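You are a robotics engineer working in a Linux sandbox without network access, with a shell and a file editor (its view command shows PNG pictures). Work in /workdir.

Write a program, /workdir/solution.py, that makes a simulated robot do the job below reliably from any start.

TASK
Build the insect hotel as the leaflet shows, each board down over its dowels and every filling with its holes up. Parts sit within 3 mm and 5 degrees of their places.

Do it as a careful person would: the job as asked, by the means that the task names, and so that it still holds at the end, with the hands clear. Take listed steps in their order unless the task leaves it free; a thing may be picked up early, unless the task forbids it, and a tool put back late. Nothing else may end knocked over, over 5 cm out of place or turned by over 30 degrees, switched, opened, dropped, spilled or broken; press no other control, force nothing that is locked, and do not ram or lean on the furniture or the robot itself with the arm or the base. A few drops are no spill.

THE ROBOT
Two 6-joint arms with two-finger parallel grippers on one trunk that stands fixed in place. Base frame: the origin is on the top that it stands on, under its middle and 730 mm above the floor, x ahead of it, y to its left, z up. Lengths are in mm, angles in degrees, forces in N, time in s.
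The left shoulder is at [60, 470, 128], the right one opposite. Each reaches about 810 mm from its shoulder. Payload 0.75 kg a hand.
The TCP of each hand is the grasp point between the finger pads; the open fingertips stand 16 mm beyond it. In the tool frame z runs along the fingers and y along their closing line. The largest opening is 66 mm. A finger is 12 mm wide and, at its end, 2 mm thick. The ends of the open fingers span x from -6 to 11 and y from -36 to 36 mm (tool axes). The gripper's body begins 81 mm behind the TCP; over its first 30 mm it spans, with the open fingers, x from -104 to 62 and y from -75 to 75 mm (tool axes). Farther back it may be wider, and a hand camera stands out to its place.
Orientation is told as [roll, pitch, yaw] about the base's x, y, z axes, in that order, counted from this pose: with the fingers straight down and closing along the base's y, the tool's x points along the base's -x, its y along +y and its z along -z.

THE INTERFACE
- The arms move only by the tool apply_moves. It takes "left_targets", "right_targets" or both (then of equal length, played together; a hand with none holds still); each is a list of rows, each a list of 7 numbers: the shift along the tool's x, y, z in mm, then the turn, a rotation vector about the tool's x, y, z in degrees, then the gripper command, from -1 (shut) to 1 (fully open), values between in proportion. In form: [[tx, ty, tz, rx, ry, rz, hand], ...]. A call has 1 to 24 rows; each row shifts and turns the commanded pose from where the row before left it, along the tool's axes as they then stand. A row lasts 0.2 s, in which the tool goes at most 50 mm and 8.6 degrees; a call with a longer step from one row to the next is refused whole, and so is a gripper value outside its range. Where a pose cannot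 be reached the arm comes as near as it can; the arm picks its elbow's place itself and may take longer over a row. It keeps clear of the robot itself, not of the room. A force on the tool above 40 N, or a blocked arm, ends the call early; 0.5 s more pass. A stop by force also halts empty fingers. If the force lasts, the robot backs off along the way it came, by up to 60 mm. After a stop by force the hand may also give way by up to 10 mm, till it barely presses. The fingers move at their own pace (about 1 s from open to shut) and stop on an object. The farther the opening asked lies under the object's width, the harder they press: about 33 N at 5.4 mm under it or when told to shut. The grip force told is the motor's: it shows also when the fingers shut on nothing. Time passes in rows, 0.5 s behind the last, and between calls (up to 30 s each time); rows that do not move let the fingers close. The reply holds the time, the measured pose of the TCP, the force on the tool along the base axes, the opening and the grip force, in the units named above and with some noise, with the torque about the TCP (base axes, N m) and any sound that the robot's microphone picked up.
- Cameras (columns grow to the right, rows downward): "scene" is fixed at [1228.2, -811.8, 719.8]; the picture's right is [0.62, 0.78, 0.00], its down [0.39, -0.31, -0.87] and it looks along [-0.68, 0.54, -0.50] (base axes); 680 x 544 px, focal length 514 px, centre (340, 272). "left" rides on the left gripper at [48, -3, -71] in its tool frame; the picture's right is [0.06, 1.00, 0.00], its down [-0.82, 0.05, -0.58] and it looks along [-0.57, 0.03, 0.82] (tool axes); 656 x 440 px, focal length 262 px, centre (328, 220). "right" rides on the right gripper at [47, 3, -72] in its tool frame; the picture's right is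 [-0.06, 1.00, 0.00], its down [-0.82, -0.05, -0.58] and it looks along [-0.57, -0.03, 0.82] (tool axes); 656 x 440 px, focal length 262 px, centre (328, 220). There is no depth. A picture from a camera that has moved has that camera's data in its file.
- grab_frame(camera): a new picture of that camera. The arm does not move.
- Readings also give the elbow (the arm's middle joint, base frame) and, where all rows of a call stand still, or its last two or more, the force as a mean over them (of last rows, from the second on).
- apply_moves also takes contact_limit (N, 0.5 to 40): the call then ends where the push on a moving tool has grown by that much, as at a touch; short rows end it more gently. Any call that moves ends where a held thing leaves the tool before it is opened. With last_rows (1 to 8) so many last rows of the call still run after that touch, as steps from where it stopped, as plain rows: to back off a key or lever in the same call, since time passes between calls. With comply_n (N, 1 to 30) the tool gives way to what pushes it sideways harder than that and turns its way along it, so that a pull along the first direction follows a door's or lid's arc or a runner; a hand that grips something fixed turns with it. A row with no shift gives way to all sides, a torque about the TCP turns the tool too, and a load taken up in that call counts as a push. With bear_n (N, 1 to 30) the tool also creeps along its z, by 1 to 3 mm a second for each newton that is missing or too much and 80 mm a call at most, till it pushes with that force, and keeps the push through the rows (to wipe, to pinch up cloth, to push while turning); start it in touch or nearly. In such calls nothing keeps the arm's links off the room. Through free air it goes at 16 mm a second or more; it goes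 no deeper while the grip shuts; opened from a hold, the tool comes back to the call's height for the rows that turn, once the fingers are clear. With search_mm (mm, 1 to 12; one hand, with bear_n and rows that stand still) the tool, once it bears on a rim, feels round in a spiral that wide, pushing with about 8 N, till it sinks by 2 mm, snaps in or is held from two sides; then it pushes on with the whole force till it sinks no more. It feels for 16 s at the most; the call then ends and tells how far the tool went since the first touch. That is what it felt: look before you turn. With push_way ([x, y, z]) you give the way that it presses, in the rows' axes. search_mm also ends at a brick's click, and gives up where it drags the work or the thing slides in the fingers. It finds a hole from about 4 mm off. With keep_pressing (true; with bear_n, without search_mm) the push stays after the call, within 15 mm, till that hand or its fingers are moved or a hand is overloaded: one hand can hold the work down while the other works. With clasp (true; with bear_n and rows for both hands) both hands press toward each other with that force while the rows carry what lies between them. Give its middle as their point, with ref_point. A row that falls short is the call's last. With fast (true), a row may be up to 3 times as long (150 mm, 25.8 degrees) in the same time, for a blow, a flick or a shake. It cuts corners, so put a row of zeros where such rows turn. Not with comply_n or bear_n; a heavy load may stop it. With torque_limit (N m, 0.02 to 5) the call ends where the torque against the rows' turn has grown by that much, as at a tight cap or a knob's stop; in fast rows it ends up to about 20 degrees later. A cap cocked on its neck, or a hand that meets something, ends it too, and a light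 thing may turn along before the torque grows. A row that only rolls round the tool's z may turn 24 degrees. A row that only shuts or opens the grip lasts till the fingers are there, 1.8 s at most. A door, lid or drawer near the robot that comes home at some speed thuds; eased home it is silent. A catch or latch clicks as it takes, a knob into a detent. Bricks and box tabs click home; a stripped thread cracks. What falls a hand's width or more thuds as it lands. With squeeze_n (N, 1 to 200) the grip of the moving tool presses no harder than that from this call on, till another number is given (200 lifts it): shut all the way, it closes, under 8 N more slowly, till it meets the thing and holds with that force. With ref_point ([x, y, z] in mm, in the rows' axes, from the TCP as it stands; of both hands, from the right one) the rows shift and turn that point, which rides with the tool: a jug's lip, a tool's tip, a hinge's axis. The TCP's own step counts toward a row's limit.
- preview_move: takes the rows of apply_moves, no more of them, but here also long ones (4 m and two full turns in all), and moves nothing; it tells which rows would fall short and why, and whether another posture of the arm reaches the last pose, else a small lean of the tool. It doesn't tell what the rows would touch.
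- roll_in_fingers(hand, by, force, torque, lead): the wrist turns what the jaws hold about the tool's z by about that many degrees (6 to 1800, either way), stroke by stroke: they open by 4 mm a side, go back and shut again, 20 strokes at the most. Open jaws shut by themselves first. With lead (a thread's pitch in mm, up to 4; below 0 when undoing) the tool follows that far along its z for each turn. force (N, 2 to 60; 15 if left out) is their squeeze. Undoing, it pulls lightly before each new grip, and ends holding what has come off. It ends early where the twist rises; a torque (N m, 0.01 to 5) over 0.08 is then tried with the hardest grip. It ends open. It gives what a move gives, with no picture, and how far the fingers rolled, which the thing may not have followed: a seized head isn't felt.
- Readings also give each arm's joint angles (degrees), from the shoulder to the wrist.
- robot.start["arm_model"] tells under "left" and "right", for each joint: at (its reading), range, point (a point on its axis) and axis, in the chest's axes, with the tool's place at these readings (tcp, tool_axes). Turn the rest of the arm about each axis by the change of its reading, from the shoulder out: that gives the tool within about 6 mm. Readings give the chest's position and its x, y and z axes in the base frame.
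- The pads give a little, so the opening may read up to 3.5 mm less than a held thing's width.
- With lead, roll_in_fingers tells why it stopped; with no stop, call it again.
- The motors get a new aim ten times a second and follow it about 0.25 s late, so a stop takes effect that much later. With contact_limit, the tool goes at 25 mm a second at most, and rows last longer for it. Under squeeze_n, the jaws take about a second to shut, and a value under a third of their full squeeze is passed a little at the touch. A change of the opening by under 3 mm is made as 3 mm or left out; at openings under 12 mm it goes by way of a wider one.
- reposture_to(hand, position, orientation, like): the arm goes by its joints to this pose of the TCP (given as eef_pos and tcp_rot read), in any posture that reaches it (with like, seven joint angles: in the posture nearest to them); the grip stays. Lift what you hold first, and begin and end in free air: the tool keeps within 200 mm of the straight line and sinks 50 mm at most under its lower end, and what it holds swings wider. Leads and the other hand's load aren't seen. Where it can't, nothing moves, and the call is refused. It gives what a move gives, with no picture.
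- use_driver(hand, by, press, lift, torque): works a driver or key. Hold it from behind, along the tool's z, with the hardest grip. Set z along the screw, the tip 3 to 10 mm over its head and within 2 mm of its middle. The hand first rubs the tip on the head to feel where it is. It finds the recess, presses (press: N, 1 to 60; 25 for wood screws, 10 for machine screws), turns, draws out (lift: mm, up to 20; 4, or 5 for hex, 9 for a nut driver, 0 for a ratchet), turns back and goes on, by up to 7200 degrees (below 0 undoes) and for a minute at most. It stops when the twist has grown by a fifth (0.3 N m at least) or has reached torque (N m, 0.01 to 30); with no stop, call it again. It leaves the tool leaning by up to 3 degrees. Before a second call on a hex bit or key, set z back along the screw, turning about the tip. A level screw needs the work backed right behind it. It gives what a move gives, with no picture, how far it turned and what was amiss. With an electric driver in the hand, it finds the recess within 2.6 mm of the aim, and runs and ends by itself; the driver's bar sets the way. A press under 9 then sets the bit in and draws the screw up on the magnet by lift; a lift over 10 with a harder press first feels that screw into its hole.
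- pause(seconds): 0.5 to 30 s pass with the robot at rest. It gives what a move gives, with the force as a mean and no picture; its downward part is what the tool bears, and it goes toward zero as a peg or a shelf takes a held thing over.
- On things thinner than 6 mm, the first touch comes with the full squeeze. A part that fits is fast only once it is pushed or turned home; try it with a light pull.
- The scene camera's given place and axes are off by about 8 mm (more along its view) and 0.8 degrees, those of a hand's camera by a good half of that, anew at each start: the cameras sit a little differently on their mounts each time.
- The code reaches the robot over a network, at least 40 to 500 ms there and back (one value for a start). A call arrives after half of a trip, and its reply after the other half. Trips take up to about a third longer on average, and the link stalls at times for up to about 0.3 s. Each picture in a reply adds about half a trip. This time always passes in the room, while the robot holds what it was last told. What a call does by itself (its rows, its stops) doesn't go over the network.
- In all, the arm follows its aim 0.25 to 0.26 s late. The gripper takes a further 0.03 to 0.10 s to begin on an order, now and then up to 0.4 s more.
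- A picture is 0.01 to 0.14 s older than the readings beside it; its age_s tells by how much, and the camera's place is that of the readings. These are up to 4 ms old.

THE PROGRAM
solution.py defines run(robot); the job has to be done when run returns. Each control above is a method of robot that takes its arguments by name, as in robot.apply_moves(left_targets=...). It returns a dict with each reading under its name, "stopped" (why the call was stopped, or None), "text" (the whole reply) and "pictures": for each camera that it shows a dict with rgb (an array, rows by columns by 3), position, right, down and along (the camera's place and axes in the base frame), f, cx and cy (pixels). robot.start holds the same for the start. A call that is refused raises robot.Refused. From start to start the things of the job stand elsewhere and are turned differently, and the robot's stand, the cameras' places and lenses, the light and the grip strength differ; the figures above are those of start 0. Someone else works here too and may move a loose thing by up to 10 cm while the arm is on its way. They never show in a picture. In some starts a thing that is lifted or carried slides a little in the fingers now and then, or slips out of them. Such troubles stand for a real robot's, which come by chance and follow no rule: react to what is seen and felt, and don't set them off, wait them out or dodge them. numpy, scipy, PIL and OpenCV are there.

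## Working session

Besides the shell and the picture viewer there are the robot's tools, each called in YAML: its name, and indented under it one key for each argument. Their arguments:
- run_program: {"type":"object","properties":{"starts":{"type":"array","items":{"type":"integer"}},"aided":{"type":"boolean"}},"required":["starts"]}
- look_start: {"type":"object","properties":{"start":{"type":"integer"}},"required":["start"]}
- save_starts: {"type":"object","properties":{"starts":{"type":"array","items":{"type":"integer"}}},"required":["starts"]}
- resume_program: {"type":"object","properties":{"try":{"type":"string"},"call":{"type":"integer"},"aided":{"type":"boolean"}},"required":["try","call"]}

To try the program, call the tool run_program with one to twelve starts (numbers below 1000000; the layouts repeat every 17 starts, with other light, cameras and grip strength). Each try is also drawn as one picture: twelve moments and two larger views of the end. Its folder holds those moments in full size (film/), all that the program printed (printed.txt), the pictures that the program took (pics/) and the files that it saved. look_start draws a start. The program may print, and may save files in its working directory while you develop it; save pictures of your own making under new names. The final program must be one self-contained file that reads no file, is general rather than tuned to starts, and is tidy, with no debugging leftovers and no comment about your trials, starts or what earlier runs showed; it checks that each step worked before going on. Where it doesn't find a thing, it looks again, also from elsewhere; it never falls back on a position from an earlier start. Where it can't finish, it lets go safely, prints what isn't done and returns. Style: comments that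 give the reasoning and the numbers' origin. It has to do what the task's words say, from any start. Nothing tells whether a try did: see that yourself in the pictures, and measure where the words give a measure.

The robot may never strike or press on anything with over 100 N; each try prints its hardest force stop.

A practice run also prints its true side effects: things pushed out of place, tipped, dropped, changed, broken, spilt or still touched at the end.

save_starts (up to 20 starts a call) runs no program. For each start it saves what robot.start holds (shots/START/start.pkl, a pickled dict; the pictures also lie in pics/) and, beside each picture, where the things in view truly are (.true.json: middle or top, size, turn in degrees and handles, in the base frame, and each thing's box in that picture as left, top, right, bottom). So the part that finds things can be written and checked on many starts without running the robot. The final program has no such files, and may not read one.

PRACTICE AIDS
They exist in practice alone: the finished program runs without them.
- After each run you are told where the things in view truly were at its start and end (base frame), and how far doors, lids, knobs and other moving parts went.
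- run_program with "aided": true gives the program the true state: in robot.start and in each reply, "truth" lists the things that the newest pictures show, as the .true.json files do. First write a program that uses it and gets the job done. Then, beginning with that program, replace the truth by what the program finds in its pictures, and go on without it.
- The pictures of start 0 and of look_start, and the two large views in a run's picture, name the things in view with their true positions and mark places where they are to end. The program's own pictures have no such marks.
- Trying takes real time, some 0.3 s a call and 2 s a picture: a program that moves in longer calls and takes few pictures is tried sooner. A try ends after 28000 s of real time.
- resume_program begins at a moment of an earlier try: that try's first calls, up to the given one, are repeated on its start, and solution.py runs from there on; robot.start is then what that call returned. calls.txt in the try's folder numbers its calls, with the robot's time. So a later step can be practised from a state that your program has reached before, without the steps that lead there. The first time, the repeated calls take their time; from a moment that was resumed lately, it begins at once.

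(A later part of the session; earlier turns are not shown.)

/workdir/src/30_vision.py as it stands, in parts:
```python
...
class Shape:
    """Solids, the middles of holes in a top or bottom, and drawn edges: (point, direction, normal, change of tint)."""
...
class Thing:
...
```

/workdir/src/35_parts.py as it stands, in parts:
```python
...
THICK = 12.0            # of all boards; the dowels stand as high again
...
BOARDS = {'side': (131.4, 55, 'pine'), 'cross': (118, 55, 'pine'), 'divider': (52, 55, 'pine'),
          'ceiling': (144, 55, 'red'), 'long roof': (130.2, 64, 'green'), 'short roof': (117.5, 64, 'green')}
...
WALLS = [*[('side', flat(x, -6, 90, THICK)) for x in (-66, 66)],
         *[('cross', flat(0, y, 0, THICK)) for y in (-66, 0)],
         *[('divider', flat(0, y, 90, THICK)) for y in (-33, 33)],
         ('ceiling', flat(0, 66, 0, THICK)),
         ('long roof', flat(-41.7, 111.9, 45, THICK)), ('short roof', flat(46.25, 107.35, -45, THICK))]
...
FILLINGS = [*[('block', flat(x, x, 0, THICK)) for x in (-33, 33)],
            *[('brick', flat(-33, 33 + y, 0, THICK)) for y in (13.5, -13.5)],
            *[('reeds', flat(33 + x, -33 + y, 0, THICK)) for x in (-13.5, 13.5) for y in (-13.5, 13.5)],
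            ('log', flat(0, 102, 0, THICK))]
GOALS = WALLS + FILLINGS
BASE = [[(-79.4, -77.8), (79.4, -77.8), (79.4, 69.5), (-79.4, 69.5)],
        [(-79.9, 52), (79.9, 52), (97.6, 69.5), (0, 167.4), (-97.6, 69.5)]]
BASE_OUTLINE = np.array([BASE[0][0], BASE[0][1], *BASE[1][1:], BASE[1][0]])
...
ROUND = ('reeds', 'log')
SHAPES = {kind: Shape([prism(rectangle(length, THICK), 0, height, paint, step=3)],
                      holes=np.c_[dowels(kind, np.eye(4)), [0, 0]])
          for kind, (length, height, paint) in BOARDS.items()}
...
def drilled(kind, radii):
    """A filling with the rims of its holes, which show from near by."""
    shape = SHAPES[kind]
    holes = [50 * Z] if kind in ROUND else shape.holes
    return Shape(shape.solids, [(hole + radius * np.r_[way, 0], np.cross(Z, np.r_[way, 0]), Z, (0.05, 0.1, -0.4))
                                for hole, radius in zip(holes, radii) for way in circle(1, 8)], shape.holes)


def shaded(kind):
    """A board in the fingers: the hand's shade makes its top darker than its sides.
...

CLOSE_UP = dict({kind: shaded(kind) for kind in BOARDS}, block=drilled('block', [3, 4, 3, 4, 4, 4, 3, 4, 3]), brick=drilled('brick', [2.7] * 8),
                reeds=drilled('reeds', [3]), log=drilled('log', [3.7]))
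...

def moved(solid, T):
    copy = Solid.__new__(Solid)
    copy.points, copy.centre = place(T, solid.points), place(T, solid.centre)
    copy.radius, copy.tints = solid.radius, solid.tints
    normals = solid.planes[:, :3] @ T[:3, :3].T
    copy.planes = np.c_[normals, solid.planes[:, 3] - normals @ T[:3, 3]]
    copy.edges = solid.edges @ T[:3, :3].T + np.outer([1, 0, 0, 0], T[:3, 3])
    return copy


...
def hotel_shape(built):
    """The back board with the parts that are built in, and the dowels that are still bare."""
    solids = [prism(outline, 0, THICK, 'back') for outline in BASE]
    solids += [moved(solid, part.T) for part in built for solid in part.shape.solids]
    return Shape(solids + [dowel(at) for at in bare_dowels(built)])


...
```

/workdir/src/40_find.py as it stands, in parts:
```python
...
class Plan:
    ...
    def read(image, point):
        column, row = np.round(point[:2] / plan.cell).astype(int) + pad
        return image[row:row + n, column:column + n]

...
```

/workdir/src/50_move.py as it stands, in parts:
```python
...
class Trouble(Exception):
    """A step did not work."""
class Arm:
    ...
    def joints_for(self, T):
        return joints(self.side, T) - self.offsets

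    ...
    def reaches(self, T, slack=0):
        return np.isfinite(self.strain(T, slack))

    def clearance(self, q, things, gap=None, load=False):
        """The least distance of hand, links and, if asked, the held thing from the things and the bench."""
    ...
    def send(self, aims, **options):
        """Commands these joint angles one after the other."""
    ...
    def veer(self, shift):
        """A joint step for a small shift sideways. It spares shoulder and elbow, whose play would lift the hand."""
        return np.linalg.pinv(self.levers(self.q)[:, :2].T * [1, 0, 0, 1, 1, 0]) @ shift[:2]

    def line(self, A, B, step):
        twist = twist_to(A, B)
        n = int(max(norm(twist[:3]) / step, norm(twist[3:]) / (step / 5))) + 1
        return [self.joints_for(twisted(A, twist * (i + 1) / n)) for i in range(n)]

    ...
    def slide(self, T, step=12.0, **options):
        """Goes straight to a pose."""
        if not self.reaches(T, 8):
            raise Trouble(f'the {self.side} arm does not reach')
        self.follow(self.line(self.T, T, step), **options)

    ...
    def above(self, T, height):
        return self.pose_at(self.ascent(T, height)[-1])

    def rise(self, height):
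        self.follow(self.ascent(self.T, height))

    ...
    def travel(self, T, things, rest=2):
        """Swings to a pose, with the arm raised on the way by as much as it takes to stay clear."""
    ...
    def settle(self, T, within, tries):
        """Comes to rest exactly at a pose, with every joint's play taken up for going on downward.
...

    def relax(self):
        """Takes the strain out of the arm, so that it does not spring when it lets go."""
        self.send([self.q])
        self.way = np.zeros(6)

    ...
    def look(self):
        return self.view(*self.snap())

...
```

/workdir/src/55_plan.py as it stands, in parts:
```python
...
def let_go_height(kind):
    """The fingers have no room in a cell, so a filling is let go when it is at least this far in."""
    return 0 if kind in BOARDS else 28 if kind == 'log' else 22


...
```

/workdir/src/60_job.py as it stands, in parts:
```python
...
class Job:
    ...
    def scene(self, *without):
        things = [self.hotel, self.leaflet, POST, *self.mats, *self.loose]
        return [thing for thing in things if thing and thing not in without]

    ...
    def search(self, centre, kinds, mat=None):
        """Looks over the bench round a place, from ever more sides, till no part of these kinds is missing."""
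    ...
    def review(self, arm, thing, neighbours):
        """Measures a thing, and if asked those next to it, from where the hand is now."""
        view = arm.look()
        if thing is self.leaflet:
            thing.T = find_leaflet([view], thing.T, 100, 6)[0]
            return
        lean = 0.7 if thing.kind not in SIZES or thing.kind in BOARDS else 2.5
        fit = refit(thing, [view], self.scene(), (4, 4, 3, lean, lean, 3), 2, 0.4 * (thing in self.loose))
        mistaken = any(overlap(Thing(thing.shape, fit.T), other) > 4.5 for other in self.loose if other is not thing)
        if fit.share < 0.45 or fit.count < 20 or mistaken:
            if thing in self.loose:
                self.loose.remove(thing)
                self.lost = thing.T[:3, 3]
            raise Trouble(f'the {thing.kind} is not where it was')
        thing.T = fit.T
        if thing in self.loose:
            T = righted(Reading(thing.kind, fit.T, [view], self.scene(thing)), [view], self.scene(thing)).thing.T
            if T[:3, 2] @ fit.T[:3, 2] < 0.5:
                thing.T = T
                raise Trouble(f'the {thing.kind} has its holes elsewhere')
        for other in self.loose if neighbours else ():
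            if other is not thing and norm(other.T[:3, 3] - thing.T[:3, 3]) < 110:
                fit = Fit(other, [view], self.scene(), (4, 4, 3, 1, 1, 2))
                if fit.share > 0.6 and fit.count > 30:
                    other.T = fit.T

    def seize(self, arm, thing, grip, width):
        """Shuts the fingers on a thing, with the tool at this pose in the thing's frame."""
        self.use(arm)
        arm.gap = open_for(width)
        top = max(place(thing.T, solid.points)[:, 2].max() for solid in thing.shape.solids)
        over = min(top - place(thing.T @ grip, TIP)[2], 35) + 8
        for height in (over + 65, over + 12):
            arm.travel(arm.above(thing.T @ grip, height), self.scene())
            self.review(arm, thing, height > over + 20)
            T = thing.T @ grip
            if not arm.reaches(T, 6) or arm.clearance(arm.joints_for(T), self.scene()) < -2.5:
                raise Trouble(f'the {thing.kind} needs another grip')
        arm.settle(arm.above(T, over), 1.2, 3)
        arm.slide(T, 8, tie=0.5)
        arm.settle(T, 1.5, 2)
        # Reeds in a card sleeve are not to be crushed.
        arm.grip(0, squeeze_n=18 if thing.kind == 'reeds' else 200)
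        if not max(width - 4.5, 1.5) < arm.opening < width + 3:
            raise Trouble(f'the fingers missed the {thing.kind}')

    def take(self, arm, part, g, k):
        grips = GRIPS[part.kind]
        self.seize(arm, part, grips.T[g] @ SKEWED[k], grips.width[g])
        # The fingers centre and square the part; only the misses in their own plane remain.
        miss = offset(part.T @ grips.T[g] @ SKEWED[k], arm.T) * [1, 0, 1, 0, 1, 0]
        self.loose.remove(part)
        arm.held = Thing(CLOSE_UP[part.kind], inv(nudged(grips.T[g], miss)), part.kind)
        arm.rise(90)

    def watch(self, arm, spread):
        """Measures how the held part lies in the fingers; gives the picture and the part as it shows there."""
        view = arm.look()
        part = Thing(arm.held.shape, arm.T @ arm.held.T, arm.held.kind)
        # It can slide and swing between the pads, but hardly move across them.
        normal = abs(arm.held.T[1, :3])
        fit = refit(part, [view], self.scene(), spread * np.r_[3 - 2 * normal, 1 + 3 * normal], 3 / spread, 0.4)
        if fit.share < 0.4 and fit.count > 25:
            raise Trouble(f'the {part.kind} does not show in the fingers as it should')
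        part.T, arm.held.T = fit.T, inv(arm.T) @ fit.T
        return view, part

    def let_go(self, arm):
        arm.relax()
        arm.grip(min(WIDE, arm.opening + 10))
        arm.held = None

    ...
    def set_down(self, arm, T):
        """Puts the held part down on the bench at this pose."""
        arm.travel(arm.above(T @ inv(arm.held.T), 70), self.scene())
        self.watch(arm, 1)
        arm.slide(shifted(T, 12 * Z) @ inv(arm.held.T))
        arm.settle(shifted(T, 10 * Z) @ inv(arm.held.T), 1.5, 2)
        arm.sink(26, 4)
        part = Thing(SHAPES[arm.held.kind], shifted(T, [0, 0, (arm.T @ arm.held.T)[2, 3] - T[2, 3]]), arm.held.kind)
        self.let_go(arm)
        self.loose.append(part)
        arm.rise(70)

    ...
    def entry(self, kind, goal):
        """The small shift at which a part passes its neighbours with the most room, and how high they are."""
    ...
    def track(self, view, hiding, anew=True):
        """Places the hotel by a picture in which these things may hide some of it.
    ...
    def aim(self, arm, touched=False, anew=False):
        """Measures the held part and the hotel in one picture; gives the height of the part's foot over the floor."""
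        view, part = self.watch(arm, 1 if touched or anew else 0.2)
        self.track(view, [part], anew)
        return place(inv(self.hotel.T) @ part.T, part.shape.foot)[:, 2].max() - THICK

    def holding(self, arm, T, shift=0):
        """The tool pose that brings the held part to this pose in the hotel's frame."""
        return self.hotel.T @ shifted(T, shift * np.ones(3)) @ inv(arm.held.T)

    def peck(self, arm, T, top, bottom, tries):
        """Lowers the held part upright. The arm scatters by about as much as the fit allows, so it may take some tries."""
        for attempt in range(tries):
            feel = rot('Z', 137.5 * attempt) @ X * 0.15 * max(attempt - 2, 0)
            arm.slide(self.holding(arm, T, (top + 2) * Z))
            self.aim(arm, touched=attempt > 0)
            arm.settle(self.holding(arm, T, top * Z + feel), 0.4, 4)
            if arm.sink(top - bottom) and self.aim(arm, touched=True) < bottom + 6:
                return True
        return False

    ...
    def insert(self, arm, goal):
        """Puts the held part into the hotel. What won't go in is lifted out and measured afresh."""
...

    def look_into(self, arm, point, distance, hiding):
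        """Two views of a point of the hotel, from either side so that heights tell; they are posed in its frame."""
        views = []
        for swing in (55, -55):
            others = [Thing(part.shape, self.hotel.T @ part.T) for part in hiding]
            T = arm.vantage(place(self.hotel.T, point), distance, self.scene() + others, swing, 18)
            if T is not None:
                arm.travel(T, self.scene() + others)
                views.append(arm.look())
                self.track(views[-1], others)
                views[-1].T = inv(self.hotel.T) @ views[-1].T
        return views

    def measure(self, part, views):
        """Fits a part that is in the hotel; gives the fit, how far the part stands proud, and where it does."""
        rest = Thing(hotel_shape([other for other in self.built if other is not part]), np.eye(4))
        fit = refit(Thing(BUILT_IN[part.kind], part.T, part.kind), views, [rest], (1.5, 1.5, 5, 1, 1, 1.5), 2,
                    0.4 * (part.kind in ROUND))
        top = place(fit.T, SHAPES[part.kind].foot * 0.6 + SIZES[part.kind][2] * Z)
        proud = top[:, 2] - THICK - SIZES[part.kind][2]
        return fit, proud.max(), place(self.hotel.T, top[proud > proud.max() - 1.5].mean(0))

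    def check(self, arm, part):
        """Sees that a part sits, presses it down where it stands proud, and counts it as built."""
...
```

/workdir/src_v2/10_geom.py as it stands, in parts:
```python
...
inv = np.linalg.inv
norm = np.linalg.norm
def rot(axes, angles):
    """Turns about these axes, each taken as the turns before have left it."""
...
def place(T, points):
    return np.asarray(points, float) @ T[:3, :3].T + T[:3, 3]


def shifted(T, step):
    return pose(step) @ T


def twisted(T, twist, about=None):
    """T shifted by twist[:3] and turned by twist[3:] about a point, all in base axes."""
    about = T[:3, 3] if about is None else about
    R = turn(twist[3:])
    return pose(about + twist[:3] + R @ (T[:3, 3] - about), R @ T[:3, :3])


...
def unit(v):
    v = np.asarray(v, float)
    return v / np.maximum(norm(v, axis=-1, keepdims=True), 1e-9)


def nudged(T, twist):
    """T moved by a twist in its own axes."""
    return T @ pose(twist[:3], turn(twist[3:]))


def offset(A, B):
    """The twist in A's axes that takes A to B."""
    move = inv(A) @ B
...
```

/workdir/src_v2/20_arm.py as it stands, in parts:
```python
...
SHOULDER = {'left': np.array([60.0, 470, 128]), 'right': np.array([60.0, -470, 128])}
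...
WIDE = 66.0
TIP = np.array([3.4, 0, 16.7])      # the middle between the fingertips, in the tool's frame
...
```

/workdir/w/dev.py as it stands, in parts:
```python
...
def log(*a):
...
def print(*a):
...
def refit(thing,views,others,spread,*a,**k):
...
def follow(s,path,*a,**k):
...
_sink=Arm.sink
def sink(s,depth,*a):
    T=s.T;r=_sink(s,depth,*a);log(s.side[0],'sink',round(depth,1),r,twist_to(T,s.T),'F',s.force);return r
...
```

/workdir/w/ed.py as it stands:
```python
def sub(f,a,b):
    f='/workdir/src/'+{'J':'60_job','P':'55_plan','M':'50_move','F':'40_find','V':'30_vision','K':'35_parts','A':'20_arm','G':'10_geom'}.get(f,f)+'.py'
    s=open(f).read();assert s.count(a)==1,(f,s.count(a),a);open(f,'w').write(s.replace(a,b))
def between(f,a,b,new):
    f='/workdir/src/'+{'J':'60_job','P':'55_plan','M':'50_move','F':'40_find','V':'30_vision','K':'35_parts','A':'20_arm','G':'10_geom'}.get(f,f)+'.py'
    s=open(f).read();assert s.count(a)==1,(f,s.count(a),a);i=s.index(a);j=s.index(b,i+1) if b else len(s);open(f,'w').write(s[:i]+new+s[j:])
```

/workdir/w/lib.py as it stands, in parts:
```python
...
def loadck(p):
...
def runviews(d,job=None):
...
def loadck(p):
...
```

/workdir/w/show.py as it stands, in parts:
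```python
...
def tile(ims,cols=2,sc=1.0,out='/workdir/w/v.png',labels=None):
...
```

View /workdir/w/v.png

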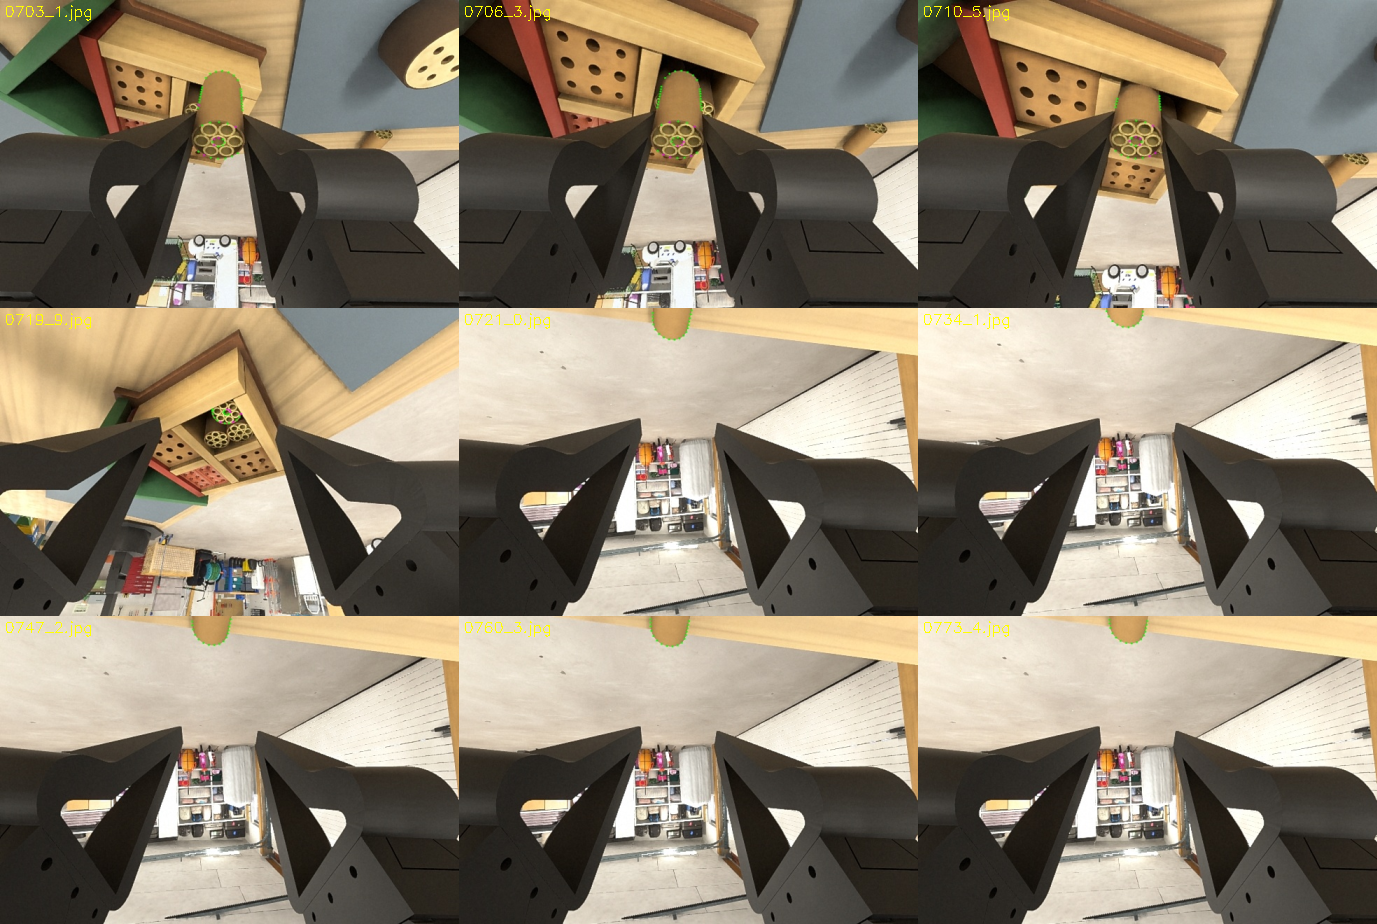

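```bash
cd /workdir/runs/028_start9; grep -B16 -A8 -m1 'TROUBLE' log.txt | cut -c1-150; cd ..; cat > /tmp/t.py <<'E'
import re,glob,numpy as np
np.set_printoptions(suppress=True,precision=1,linewidth=170)
A=[]
for f in glob.glob('/workdir/runs/02[3-8]*/log.txt'):
    F0=None;kind=None
    for l in open(f):
        if ' TAKE ' in l: kind=l.split('TAKE ')[1].split(' [')[0]
        m=re.search(r' F \[(.*?)\]',l)
        if not m: continue
        F=np.array(m[1].split(),float)
        m=re.search(r'sink ([\d.]+) (\w+) \[(.*?)\]',l)
        if m and F0 is not None:
            d=float(m[1]);e=np.array(m[3].split(),float);A.append((kind,d,m[2]=='True',e[0],e[1],e[2]+d,*(F-F0)))
        F0=F
from collections import Counter
c=Counter((a[0],'rim' if a[1]>13 else 'dowel' if a[1]==12 else 'lean',a[2]) for a in A if a[1]!=26)
for k in sorted({k[:2] for k in c}): print(k,c[(*k,True)],c[(*k,False)])
for ok in (True,False):
    B=np.array([a[3:] for a in A if a[2]==ok and a[0] not in('block','brick','reeds') and a[1]!=26])
    print(ok,len(B),'lag',np.percentile(B[:,2],[0,5,25,50,75,95,100]),'dF',np.percentile(np.linalg.norm(B[:,3:],axis=1),[0,5,25,50,75,90,95,100]),'dFz',np.percentile(B[:,5],[0,5,25,50,75,90,95,100]),'side',np.percentile(np.hypot(B[:,0],B[:,1]),[25,50,75,95]))
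E
python3 /tmp/t.py
```

```text
[64 139s] r drag 1 [494. -75.  30.] err [ 0.1  0.1  0.9  0.1  0.1 -0.1] dq [-1 -7 -4  3  7 16] F [ 8.4  5.9 -2.7] op 31.6 
[66 141s] r grip 41.6 41.8
[67 143s] r rise 5 [495. -77. 102.] err [-0.1 -0.4  2.3  0.1 -0.1  0.2] dq [ -7 -21  -6   6  26 -15] F [ 0.5 -0.7 -3.7] op 41.8 
[68 146s] r travel 9 [ 452. -132.  214.] err [ 0.1 -0.9  2.4 -0.1 -0.4 -0.5] dq [  8 -30   6 -40  -5  48] F [ 0.1  0.1 -3.9] op 65.8 
[69 146s] CHECKPOINT 69
[69 146s] STEP advance 0
[69 146s] TAKE side [ 458.  -355.8    9.1] [-0. -0.  1.] grip 84 [-32.4   0.   40. ] way [-0.   0.4 -0.9] skew 0 fam 12
[70 153s] r travel 13 [ 461. -391.  155.] err [ 1.5  0.3  0.   1.3 -0.1  0.2] dq [ -56   34  -15  133   13 -114] F [7.2 1.  0.9] op 22.6 
[71 153s] fit 0071_5 side [-4.6  0.4  2.6  0.   0.2  0.1] 80 0.99
[72 155s] r travel 2 [ 459. -397.   99.] err [-0.5 -1.5 -4.8 -0.4  0.7  0.3] dq [ -1  71 -13 -49  19  -2] F [0.9 0.8 3.1] op 22.6 
[73 155s] fit 0073_6 side [ 4.6  0.4 -2.8  0.2  0.6  0. ] 123 0.96
[74 158s] r settle 4 [ 459. -388.   89.] err [-0.5  2.  -0.5  0.4  0.1 -0.2] dq [ 11   0  21  46 -18   6] F [ 1.5 -0.3  2.3] op 22.6 
[75 160s] r settle 4 [ 459. -390.   90.] err [-0.4  0.5  0.4  0.  -0.2 -0.1] dq [  7 -25  28   6 -32   5] F [1.5 0.8 3. ] op 22.6 
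[76 162s] r slide 4 [ 459. -391.   66.] err [-0.5 -0.2  0.4 -0.  -0.2 -0.1] dq [ -3 -26  31   5 -28  -9] F [-0.3  0.6  2.7] op 22.6 
[77 163s] r grip 0 11.0
[78 165s] TEXT stopped in row 6 (right hand): the held thing left the tool; the commanded pose is now the measured one ['stopped in row 6 (right hand)
[78 165s] >> TROUBLE 0 the right arm stopped: stopped in row 6 (right hand): the held thing left the tool; the commanded pose is now the measured one
[80 167s] r grip 10.0 9.9
[81 169s] r rise 5 [ 458. -393.  189.] err [-0.9 -0.5 -0.6 -0.2  0.3  0.1] dq [  1   2   6 -17  19   2] F [ 0.1 -0.4 -4.4] op 9.9 
[82 173s] r travel 12 [ 454. -129.  206.] err [ 2.2  0.9 -6.3 -1.   0.2 -0.1] dq [ 18 117 -79 -68  43  20] F [-7.4 -8.1 -3.9] op 66.1 
[83 173s] TAKE side [ 626.1 -345.5    9.1] [-0. -0.  1.] grip 75 [-31.7   0.   40. ] way [ 0.   0.1 -1. ] skew 0 fam 3
[84 179s] r travel 11 [ 626. -374.  151.] err [ 0.5  1.4 -3.6  1.   0.5  0.1] dq [-26  62 -43 114  17  -5] F [-13.4  -1.7  -4.4] op 23.5 
[85 179s] fit 0085_7 side [-5.2 -0.5  4.5  0.1 -0.3  0. ] 91 0.91
[86 181s] r travel 2 [ 627. -383.  103.] err [ 0.3 -2.7 -2.6 -0.2  0.1 -0. ] dq [-19  -1  50 -24 -38 -21] F [-3.   0.2  1.1] op 23.5 
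[87 181s] fit 0087_8 side [ 5.6  1.4 -5.1  1.2  0.5 -0. ] 136 0.93
('block', 'lean') 10 0
('brick', 'lean') 16 0
('ceiling', 'dowel') 3 2
('ceiling', 'rim') 3 0
('cross', 'dowel') 10 3
('cross', 'rim') 10 0
('divider', 'dowel') 9 3
('divider', 'rim') 12 31
('log', 'rim') 3 7
('long roof', 'dowel') 3 1
('long roof', 'rim') 3 1
('reeds', 'lean') 15 0
('short roof', 'dowel') 3 1
('short roof', 'rim') 3 0
('side', 'dowel') 15 11
True 77 lag [-2.4 -1.   0.1  0.7  1.4  3.5  4.4] dF [ 0.4  0.6  1.2  1.8  2.9  6.6  8.8 15.3] dFz [-1.4 -0.9 -0.1  0.5  1.3  2.1  3.7 10.4] side [0.4 0.7 1.  2. ]
False 60 lag [ 5.1  6.   9.4 10.6 12.2 24.2 24.9] dF [ 2.   3.5  7.3  9.7 11.3 13.1 13.8 18.9] dFz [ 1.1  1.7  5.9  8.7 10.7 12.1 12.7 16.7] side [0.9 1.7 2.3 3.3]
```

```bash
cd /workdir/runs/028_start4; sed -n '286,296p' log.txt | cut -c1-150; python3 - <<'E'
import sys,glob;sys.path.insert(0,'/workdir/w');import show,numpy as np,cv2
from PIL import Image
F=['0239_1','0242_3','0248_5','0258_9','0266_1','0268_3']
show.tile([cv2.resize(np.array(Image.open(f'ov/{f}.jpg'))[20:300,240:420],None,fx=2.4,fy=2.4,interpolation=cv2.INTER_CUBIC) for f in F],3,1,labels=F)
E
```

```text
[248 425s] AIM foot [ 1.3 -1.5 62.4] up [-0.  -0.2] yaw 0.0 max 62.5
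[249 427s] r settle 4 [327.   4. 126.] err [ 0.2  2.1 -1.   0.2  0.   0.1] dq [  6  46 -63  14   2   0] F [0.2 0.6 2.5] op 10.8 
[250 429s] r settle 4 [329.   1. 127.] err [ 2.1 -0.7  0.3  0.2 -0.2  0.1] dq [-20  -4  -2  -7 -11 -39] F [1.4 1.6 3. ] op 10.8 
[251 431s] r settle 4 [328.   3. 127.] err [ 0.8  1.4  0.4 -0.   0.   0.2] dq [   2   65 -125    2   63    8] F [1.2 2.2 2.8] op 10.8 
[252 433s] r settle 4 [327.   1. 126.] err [-0.3 -0.6 -1.5 -0.2 -0.  -0.3] dq [  2 -19  61  -9 -37  16] F [-0.9 -2.4  0.3] op 10.8 
[255 437s] r sink 16.0 True [  5.   -2.2 -12.    0.3  -0.4  -0.4] F [ 7.9  4.5 10.7]
[256 437s] fit 0256_7 divider [ 1.4 -0.1  5.6 -0.2  4.1 -0.1] 41 0.66
[256 437s] fit 0256_8 hotel [ 0.4 -0.1 -0.1  0.  -0.  -0.1] 269 0.7
[256 437s] AIM foot [-0.5  2.4 50.6] up [ 0.4 -4.2] yaw -0.7 max 52.5
[257 438s] r slide 2 [330.  -3. 125.] err [-1.5 -1.6  1.9  0.1  0.3 -0. ] dq [ -9 -63  88  32 -12 -12] F [ -7.8 -10.4  -2.2] op 10.8 
[258 438s] fit 0258_9 divider [ 0.5 -0.2 -0.1 -0.1  0.1 -0.3] 52 0.52
```

View /workdir/w/v.png

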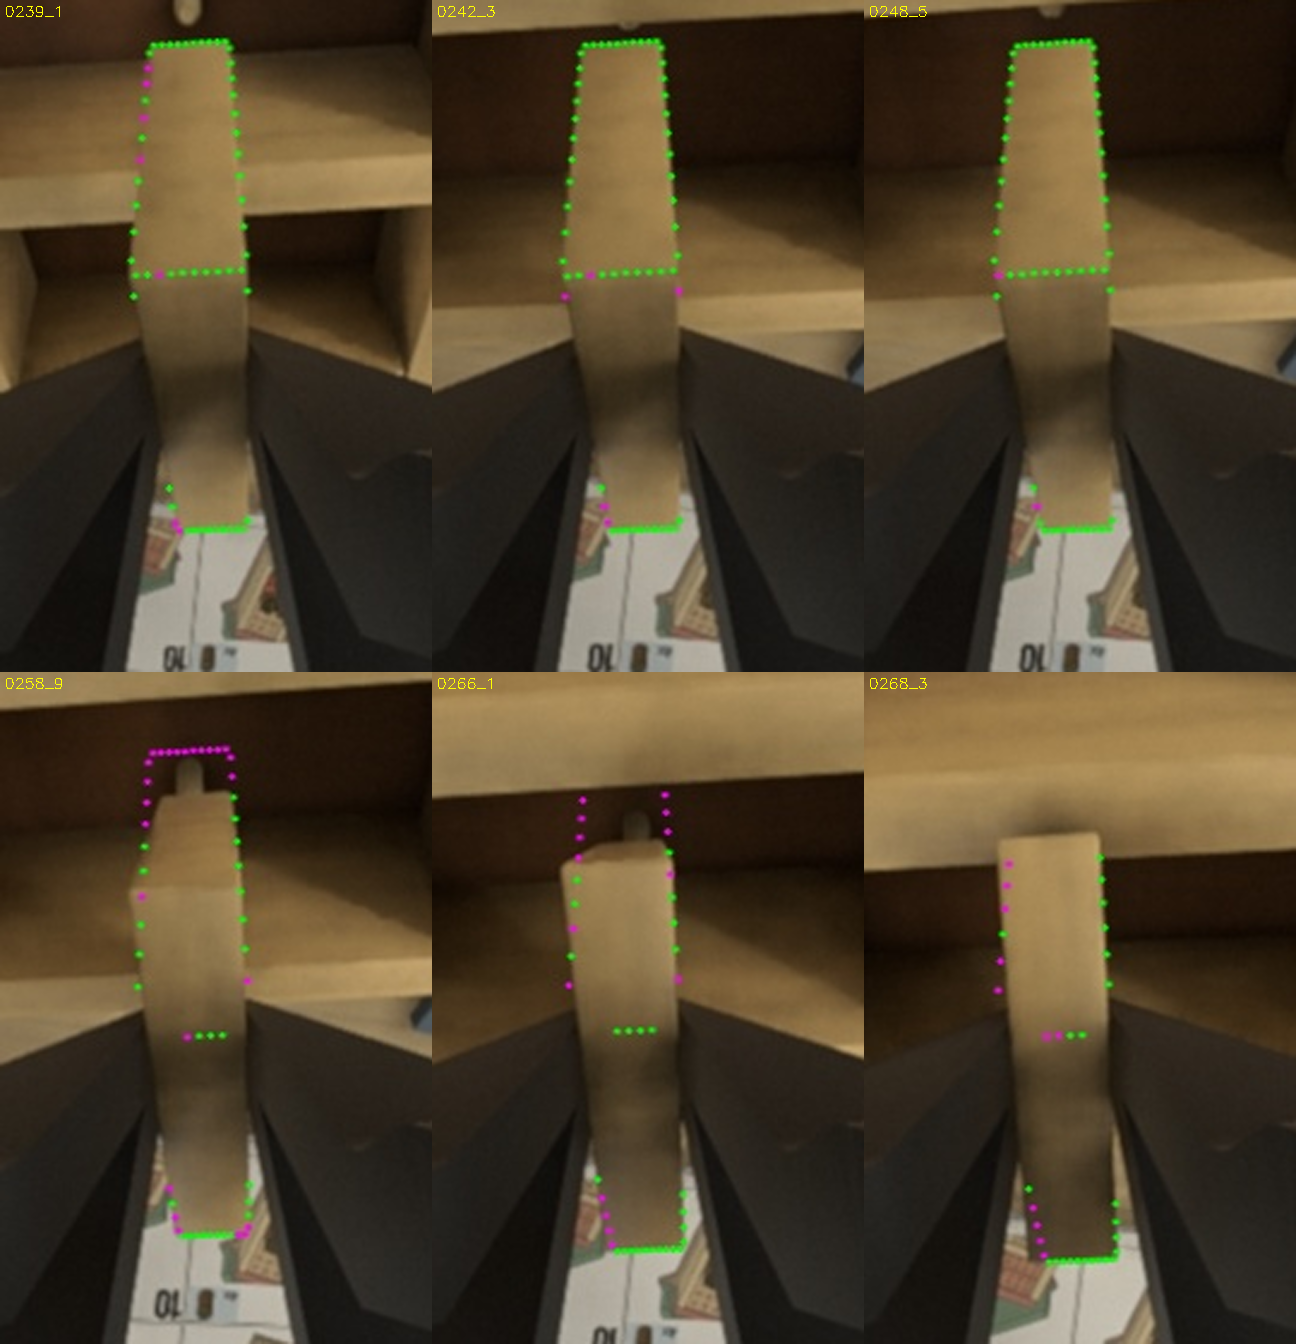

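```bash
cd /workdir; export OMP_NUM_THREADS=1 OPENBLAS_NUM_THREADS=1; rm -rf src_v3; cp -r src src_v3; cat > /tmp/e.py <<'E'
exec(open('/workdir/w/ed.py').read())
between('K',"CLOSE_UP = dict(","\n\ndef moved","""DRILLED = dict(block=drilled('block', [3, 4, 3, 4, 4, 4, 3, 4, 3]), brick=drilled('brick', [2.7] * 8),
               reeds=drilled('reeds', [3]), log=drilled('log', [3.7]))
IN_HAND = {kind: shaded(kind) for kind in BOARDS} | DRILLED
# In its cell the outline of a block or brick is not to be told from the rims of the walls, but its holes are.
BUILT_IN = SHAPES | DRILLED | {kind: Shape([], DRILLED[kind].drawn) for kind in ('block', 'brick')}
""")
sub('J',"Thing(CLOSE_UP[part.kind]","Thing(IN_HAND[part.kind]")
between('M',"    def sink(","    def relax",'''    def sink(self, depth, firmness=0):
        """Goes straight down from a settled pose for as long as the tool follows; tells whether it got there."""
        start, lead, force = self.T, self.aim - self.q, self.force[2]
        for down in np.linspace(0, depth, math.ceil(depth / 4) + 1)[1:]:
            aim = self.joints_for(shifted(start, -down * Z)) + lead
            self.send([(self.aim + aim) / 2, aim, aim])
            # In free air the height scatters by 1 mm and the force by 1.5 N; a board swings in the fingers at 8 N.
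            if max(self.T[2, 3] - (start[2, 3] - down), self.force[2] - force) > 4.5 + firmness:
                return False
        return True

''')
between('J',"    def watch(","    def let_go",'''    def watch(self, arm, spread):
        """Measures how the held part lies in the fingers; gives the picture, the part as it shows, and how well."""
        view, held = arm.look(), arm.held
        # It can slide and swing between the pads, but hardly move across them.
        normal, fits = abs(held.T[1, :3]), []
        for swing in (0, 10, -10, 20, -20, 32, -32):
            part = Thing(held.shape, arm.T @ twisted(held.T, np.r_[0, 0, 0, swing * Y], TIP - 7 * Z), held.kind)
            fit = refit(part, [view], self.scene(), spread * np.r_[3 - 2 * normal, 1 + 3 * normal], 3 / spread, 0.4)
            fits.append((fit.worth - 4 * bool(swing), fit))
            if fits[0][1].share > (0.8 if spread == 1 else 0.6):
                break
        fit = max(fits, key=lambda f: f[0])[1]
        part.T, held.T = fit.T, inv(arm.T) @ fit.T
        return view, part, fit.share > 0.4 or fit.count < 25

''')
sub('J',"""        view, part = self.watch(arm, 1 if touched or anew else 0.2)
""","""        view, part, seen = self.watch(arm, 1 if touched or anew else 0.2)
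        if not seen:
            raise Trouble(f'the {part.kind} does not show in the fingers as it should')
""")
sub('J',"""        arm.slide(shifted(T, 12 * Z) @ inv(arm.held.T))
        arm.settle(shifted(T, 10 * Z) @ inv(arm.held.T), 1.5, 2)
        arm.sink(26, 4)
""","""        arm.slide(shifted(T, 17 * Z) @ inv(arm.held.T))
        arm.settle(shifted(T, 15 * Z) @ inv(arm.held.T), 1.5, 2)
        arm.sink(32)
""")
between('J',"    def peck(","    def look_into",'''    def hover(self, arm, T, touched):
        """Takes the held part to a pose in the hotel's frame and measures anew; tells whether it got about there."""
        arm.slide(self.holding(arm, T))
        self.aim(arm, touched)
        foot = arm.held.shape.foot
        return norm(place(arm.T @ arm.held.T, foot) - place(self.hotel.T @ T, foot), axis=1).max() < 9

    def peck(self, arm, T, top, bottom):
        """Lowers the held part upright. The arm scatters by about as much as the fit allows, so it may take some tries."""
        for attempt in range(7):
            if not self.hover(arm, shifted(T, (top + 2) * Z), attempt > 0):
                break
            feel = rot('Z', 137.5 * attempt) @ X * 0.15 * max(attempt - 2, 0)
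            arm.settle(self.holding(arm, T, top * Z + feel), 0.4, 4)
            if arm.sink(top - bottom, attempt) and self.aim(arm, touched=True) < bottom + 6:
                return True
        return False

    def guide(self, arm, goal):
        """The way to the walls that can guide the held part in, and its pose when it touches them.

        That works best towards the robot, so in a cell that place is kept free till the last.
        """
        kind, shoulder = arm.held.kind, place(inv(self.hotel.T), SHOULDER[arm.side]) * [1, 1, 0]
        if kind == 'log':
            return 1.4 * Y, shifted(goal, 2.5 * Y)
        if kind in BOARDS:
            way = goal[:3, 0] * np.sign(goal[:3, 0] @ shoulder)
            return way, shifted(goal, way)
        cell = 33 * np.sign(goal[:3, 3]) * [1, 1, 0]
        free = [GOALS[n][1][:3, 3] for n in self.todo if GOALS[n][0] == kind and norm(GOALS[n][1][:3, 3] - cell) < 27]
        spot = min(free, key=lambda spot: norm(spot - shoulder))
        way = np.sign(spot - cell + 0.001 * (shoulder - cell)) * [1, 1, 0]
        return way, shifted(goal, spot - goal[:3, 3] + 0.5 * way)

    def lean_in(self, arm, goal, rim):
        """Starts the held part between walls of this height that leave it about a millimetre to spare.

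        It dips in with one corner, is drawn against the walls there and rights itself as it goes down.
        """
        way, start = self.guide(arm, goal)
        foot = place(start, arm.held.shape.foot)
        corner, outward = foot[(foot @ way).argmax()], self.hotel.T[:3, :3] @ way

        def at(height, lean, twist):
            T = twisted(start, np.r_[(rim + height) * Z - 2.5 * way, lean * np.cross(Z, way)], corner)
            return twisted(T, np.r_[0, 0, 0, 0, 0, twist])

        # A little wriggling of the wrist finds the right turn for what is square.
        square = arm.held.kind in ('block', 'brick')
        wriggles = 1.5 * square * np.outer((0, 0, 0, 0, 1, 1, -1, -1, 1, 1, -1, -1, 0), np.eye(6)[5])
        for attempt, twist in enumerate(square * np.array((0, 0, 0.8, -0.8))):
            if not self.hover(arm, at(6, 3.5, twist), attempt > 0):
                break
            arm.settle(self.holding(arm, at(2, 3.5, twist)), 0.8, 3)
            arm.sink(max((arm.T - self.holding(arm, at(-3.5, 3.5, twist)))[2, 3], 1))
            path = np.array([arm.joints_for(self.holding(arm, at(-3 - 1.2 * k, 3.5 - 0.3 * k, twist)))
                             for k in (0, 0, *range(11))])
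            # The hotel would slide at some 1.5 N.
            arm.follow(path - path[0] + arm.q + arm.veer(3.2 * outward) + wriggles, rest=2, tie=0, push=0.3 * outward)
            if self.aim(arm, touched=True) < rim - 8:
                return True
            arm.relax()
        return False

    def start_in(self, arm, goal):
        """Lowers the held part past its neighbours' rims, and a board then over its dowels; tells whether it went."""
        kind, hover = arm.held.kind, arm.above(self.holding(arm, goal, 64 * Z), 22)
        # From a little further back the camera sees much more of the hotel.
        back = shifted(hover, -45 * unit(hover[:3, 0] * [-1, -1, 0]))
        arm.travel(back if arm.reaches(back) else hover, self.scene())
        self.aim(arm, anew=True)
        end = self.holding(arm, goal, let_go_height(kind) * Z)
        if not arm.reaches(end, 7) or arm.clearance(arm.joints_for(end), [self.hotel], arm.opening + 8) < -1.5:
            raise Trouble(f'the {kind} has slid too far in the fingers')
        arm.slide(arm.above(self.holding(arm, goal, 64 * Z), 14), 20, rest=0)
        aside, rim = self.entry(kind, goal)
        if kind in BETWEEN:
            passed = self.lean_in(arm, goal, rim)
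        else:
            passed = not rim or self.peck(arm, shifted(goal, aside), rim + 3, 42)
        return passed and (kind not in BOARDS or self.peck(arm, goal, THICK + 3, 3))

    def insert(self, arm, goal):
        """Puts the held part into the hotel. What won't go in is lifted out and measured afresh."""
        kind = arm.held.kind
        for _ in range(3):
            if self.start_in(arm, goal):
                break
            arm.relax()
            arm.rise(max(95 - (arm.T @ arm.held.T)[2, 3], 1))
        else:
            raise Trouble(f'the {kind} does not go in')
        lift = let_go_height(kind)
        while lift and arm.clearance(arm.joints_for(self.holding(arm, goal, (lift - 2) * Z)), [self.hotel], arm.opening + 10) > 0.5:
            lift -= 2
        # Bricks and reeds are pushed against their walls, to leave room for the next.
        corner = np.sign(goal[:3, 3] - 33 * np.sign(goal[:3, 3])) * [1, 1, 0] * (kind in ('brick', 'reeds'))
        if corner.any():
            arm.slide(self.holding(arm, goal, (lift + 12) * Z - corner), 6, tie=0)
        way = self.hotel.T[:3, :3] @ corner
        path = arm.line(arm.T, self.holding(arm, goal, (lift - 1.5) * Z), 6)
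        arm.follow(path + arm.veer(1.5 * way), rest=2, tie=0, push=0.2 * way)
        self.let_go(arm)
        arm.rise(55)
        arm.gap = WIDE
        self.check(arm, Thing(SHAPES[kind], goal, kind))

''')
sub('K',"GOALS = WALLS + FILLINGS\n","""GOALS = WALLS + FILLINGS
BETWEEN = ('cross', 'divider', 'block', 'brick', 'reeds', 'log')       # these go in between walls
""")
sub('J',"""(1.5, 1.5, 5, 1, 1, 1.5), 2,
                    0.4 * (part.kind in ROUND))""","""(1.5, 1.5, 5, 1, 1, 1.5), 2, 0.4)""")
sub('J',"""        if fit.share < 0.45 or fit.count < 20 or mistaken:""","""        if fit.count < 20:
            return
        if fit.share < 0.45 or mistaken:""")
sub('J',"""        for height in (over + 65, over + 12):
            arm.travel(arm.above(thing.T @ grip, height), self.scene())
            self.review(arm, thing, height > over + 20)
""","""        for far in (True, False):
            T = arm.above(thing.T @ grip, over + 12 + 18 * far)
            # The camera looks ahead of the fingers, so for a wider view the hand draws back along them.
            options = [nudged(T, np.r_[-40 * Z, 0, 0, 0]), arm.above(T, 35)] * far + [T]
            arm.travel(next((T for T in options if arm.reaches(T, 4) and arm.clearance(arm.joints_for(T), self.scene()) > 10), T),
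                       self.scene())
            self.review(arm, thing, far)
""")
E
python3 /tmp/e.py; sed -i 's/^def loadck(p):\n    job/XX/' w/lib.py; grep -n 'CLOSE_UP' -r src w/*.py | head; cat > w/t11.py <<'E'
# present / absent statistics of the built-in check
exec(open('/workdir/w/lib.py').read())
for d in sys.argv[1:]:
  last=0
  for ck in sorted(glob.glob(d+'/ck*.pk')):
    job=loadck(ck);n=len(job.built)
    if n==last: continue
    last=n;V=runviews(d,job);ns=[k for k in V if k<=int(ck[-7:-3])][-2:];part=job.built.pop();T0=job.hotel.T
    job.hotel.shape=hotel_shape(job.built);views=[V[k] for k in ns]
    for v in views[::-1]:
        job.track(v,[Thing(part.shape,job.hotel.T@part.T)]);v.T=inv(job.hotel.T)@v.T
    f,proud,_=job.measure(part,views);job.built.append(part);out=f'{d[-9:]} {part.kind:10s} {offset(part.T,f.T).round(1)} proud {proud:.1f} n {f.count} share {f.share:.2f} worth {f.worth:.0f}'
    for k in job.todo[:1]:
        p=Thing(SHAPES[GOALS[k][0]],GOALS[k][1],GOALS[k][0]);f,proud,_=job.measure(p,views);out+=f'  || {p.kind} n {f.count} share {f.share:.2f} worth {f.worth:.0f} off {norm(offset(p.T,f.T)[:3]):.0f}'
    print(out,flush=True)
E
(python3 w/t11.py runs/028_start11 > /tmp/a.txt 2>&1 & python3 w/t11.py runs/028_start3 runs/028_start4 runs/026_start0 > /tmp/b.txt 2>&1; wait); cat /tmp/a.txt /tmp/b.txt
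```

```text
w/b0.py:19:            v=V[n];part=Thing(CLOSE_UP[kind],v.tool@H,kind);normal=abs(H[1,:3])
w/b1.py:13:        v=V[n];job.hotel.T=hot;normal=abs(H[1,:3]);sp=k*np.r_[3-2*normal,1+3*normal];part=Thing(CLOSE_UP[kind],v.tool@H,kind)
w/b2.py:11:        v=V[n];part=Thing(CLOSE_UP[kind],v.tool@H,kind);sp=(2,2,1.5,.4,.4,.7);F=[]
8_start11 side       [-0.3 -0.  -0.2  0.4  0.3  0.2] proud 0.0 n 356 share 0.94 worth 167  || side n 181 share 0.45 worth 5 off 12
8_start11 side       [ 0.2  0.4 -0.2  0.3  0.4 -0. ] proud 0.1 n 293 share 0.90 worth 119  || cross n 130 share 0.37 worth 5 off 17
8_start11 cross      [-0.3  0.1 -0.2 -0.1 -0.4 -0.1] proud 0.1 n 257 share 0.92 worth 124  || cross n 160 share 0.07 worth -42 off 3
8_start11 cross      [ 0.  -0.2 -0.5 -0.2  0.1  0.1] proud -0.4 n 240 share 0.99 worth 115  || divider n 92 share 0.12 worth -22 off 3
8_start11 divider    [ 0.3  0.1  0.1  0.3 -0.3  0. ] proud 0.2 n 105 share 0.90 worth 44  || divider n 62 share 0.13 worth -11 off 2
8_start11 divider    [ 0.  -0.1  0.2  0.1 -0.2  0.1] proud 0.3 n 159 share 0.91 worth 73  || ceiling n 270 share 0.15 worth -55 off 8
8_start11 ceiling    [ 0.  -0.5 -0.1 -1.   0.3 -0.2] proud 0.2 n 316 share 0.79 worth 81  || long roof n 123 share 0.21 worth -12 off 16
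8_start11 long roof  [-0.7 -0.1  0.1  0.  -0.4 -0.3] proud 0.3 n 358 share 0.92 worth 141  || short roof n 109 share 0.28 worth -13 off 1
8_start11 short roof [-0.9 -0.2 -0.1 -0.1  0.1 -0.5] proud -0.1 n 247 share 0.96 worth 101  || block n 5 share 1.00 worth 3 off 21
8_start11 block      [ 0.7  0.   0.   0.1 -1.  -0. ] proud 0.3 n 144 share 0.80 worth 44  || block n 52 share 0.33 worth -5 off 13
8_start11 block      [ 0.1 -0.8  0.4 -1.2 -0.2  0. ] proud 0.7 n 144 share 0.78 worth 41  || brick n 70 share 0.27 worth -12 off 6
8_start11 brick      [-0.7 -0.4  0.3 -0.4  0.9 -0.1] proud 0.6 n 128 share 0.90 worth 40  || brick n 89 share 0.35 worth -7 off 10
8_start11 brick      [-0.9 -0.4  0.5 -0.5  1.3 -0.1] proud 0.9 n 128 share 0.88 worth 38  || reeds n 24 share 0.21 worth -2 off 3
8_start11 reeds      [-0.2 -0.2  0.1 -0.2  0.2 -0. ] proud 0.1 n 112 share 0.77 worth 23  || reeds n 76 share 0.30 worth -11 off 5
8_start11 reeds      [-0.2  0.2  0.4 -0.   0.2  0.1] proud 0.5 n 83 share 0.75 worth 19  || reeds n 77 share 0.56 worth 9 off 5
8_start11 reeds      [ 0.3  0.1  0.1  0.1 -0.2 -0. ] proud 0.1 n 73 share 0.74 worth 20  || reeds n 50 share 0.40 worth 0 off 4
28_start3 side       [-0.1  0.1 -0.3  0.1 -0.2 -0.4] proud -0.1 n 349 share 0.94 worth 156  || side n 247 share 0.43 worth 6 off 11
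28_start3 side       [-0.1  0.1 -0.6  0.3  0.2 -0. ] proud -0.4 n 332 share 0.96 worth 154  || cross n 194 share 0.34 worth -12 off 24
28_start3 cross      [ 1.  -0.   0.1 -0.1 -0.9  0. ] proud 0.7 n 214 share 0.95 worth 106  || cross n 140 share 0.08 worth -36 off 2
28_start3 cross      [ 0.1 -0.4 -0.6 -0.4  0.1 -0. ] proud -0.5 n 195 share 0.99 worth 111  || divider n 116 share 0.25 worth -15 off 11
28_start4 side       [-0.2  0.1 -0.5 -0.2  0.  -0. ] proud -0.5 n 352 share 0.95 worth 138  || side n 127 share 0.38 worth -5 off 9
28_start4 side       [ 0.1 -0.3 -0.3  0.  -0.1  0. ] proud -0.2 n 343 share 0.81 worth 131  || cross n 258 share 0.25 worth -38 off 22
28_start4 cross      [ 0.   0.1 -0.4 -0.2  0.2 -0.1] proud -0.2 n 268 share 0.94 worth 103  || cross n 150 share 0.17 worth -26 off 10
28_start4 cross      [ 0.  -0.1 -0.  -0.   0.2 -0.2] proud 0.1 n 245 share 0.97 worth 108  || divider n 80 share 0.11 worth -19 off 2
26_start0 side       [-0.1 -0.  -0.1 -0.4 -0.1 -0. ] proud 0.0 n 317 share 0.95 worth 115  || side n 93 share 0.33 worth 0 off 9
26_start0 side       [ 0.1 -0.  -0.2  0.4 -0.1 -0.1] proud -0.1 n 333 share 0.86 worth 119  || cross n 147 share 0.43 worth 1 off 9
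26_start0 cross      [-0.1 -0.9 -0.8 -1.6  0.2  0. ] proud -0.6 n 166 share 0.95 worth 90  || cross n 207 share 0.20 worth -33 off 5
26_start0 cross      [-0.4 -0.3 -0.  -0.4  0.1 -0.1] proud 0.1 n 202 share 0.87 worth 67  || divider n 75 share 0.25 worth -14 off 3
26_start0 divider    [ 0.1  0.3  0.   0.5 -0.1  0. ] proud 0.1 n 114 share 0.88 worth 44  || divider n 115 share 0.23 worth -20 off 13
26_start0 divider    [ 0.6  0.2 -0.   0.4 -0.3 -0.4] proud 0.1 n 122 share 0.95 worth 56  || ceiling n 160 share 0.15 worth -35 off 20
26_start0 ceiling    [-0.7 -0.5 -0.  -0.5  0.2 -0.1] proud 0.2 n 229 share 0.80 worth 53  || long roof n 231 share 0.02 worth -68 off 0
26_start0 long roof  [ 0.8  0.1 -0.4 -0.3  0.1  0.2] proud -0.3 n 289 share 0.81 worth 71  || short roof n 137 share 0.05 worth -38 off 8
26_start0 short roof [ 0.   0.   0.5  0.3 -0.3 -0.3] proud 0.7 n 260 share 0.90 worth 76  || block n 57 share 0.37 worth -6 off 10
26_start0 block      [ 0.3  0.9  0.1  1.4 -0.4  0. ] proud 0.6 n 144 share 0.73 worth 33  || block n 84 share 0.26 worth -17 off 3
26_start0 block      [-0.1  0.9  0.3  1.3  0.1 -0. ] proud 0.6 n 144 share 0.72 worth 37  || brick n 63 share 0.48 worth -3 off 12
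26_start0 brick      [-0.2  0.6  0.1  0.9  0.3 -0.1] proud 0.3 n 128 share 0.82 worth 33  || brick n 128 share 0.39 worth -11 off 8
26_start0 brick      [-0.3  0.3  0.2  0.7  0.5 -0. ] proud 0.4 n 128 share 0.84 worth 35  || reeds n 39 share 0.26 worth -5 off 2
26_start0 reeds      [ 0.   0.3 -0.2  0.3  0.  -0.1] proud -0.1 n 106 share 0.80 worth 21  || reeds n 88 share 0.20 worth -18 off 3
26_start0 reeds      [-0.3 -0.2  0.5  0.1  0.1  0.2] proud 0.5 n 89 share 0.74 worth 21  || reeds n 74 share 0.41 worth 2 off 1
26_start0 reeds      [ 0.  -0.4 -0.3 -0.2  0.1  0. ] proud -0.2 n 64 share 0.75 worth 18  || reeds n 61 share 0.46 worth -0 off 6
26_start0 reeds      [-0.6  0.3 -0.2  0.1  0.7 -0. ] proud -0.2 n 48 share 0.71 worth 9  || log n 17 share 0.00 worth -5 off 0
26_start0 log        [ 0.2 -0.2  0.3 -0.2 -0.2  0.1] proud 0.8 n 92 share 0.67 worth 25
```

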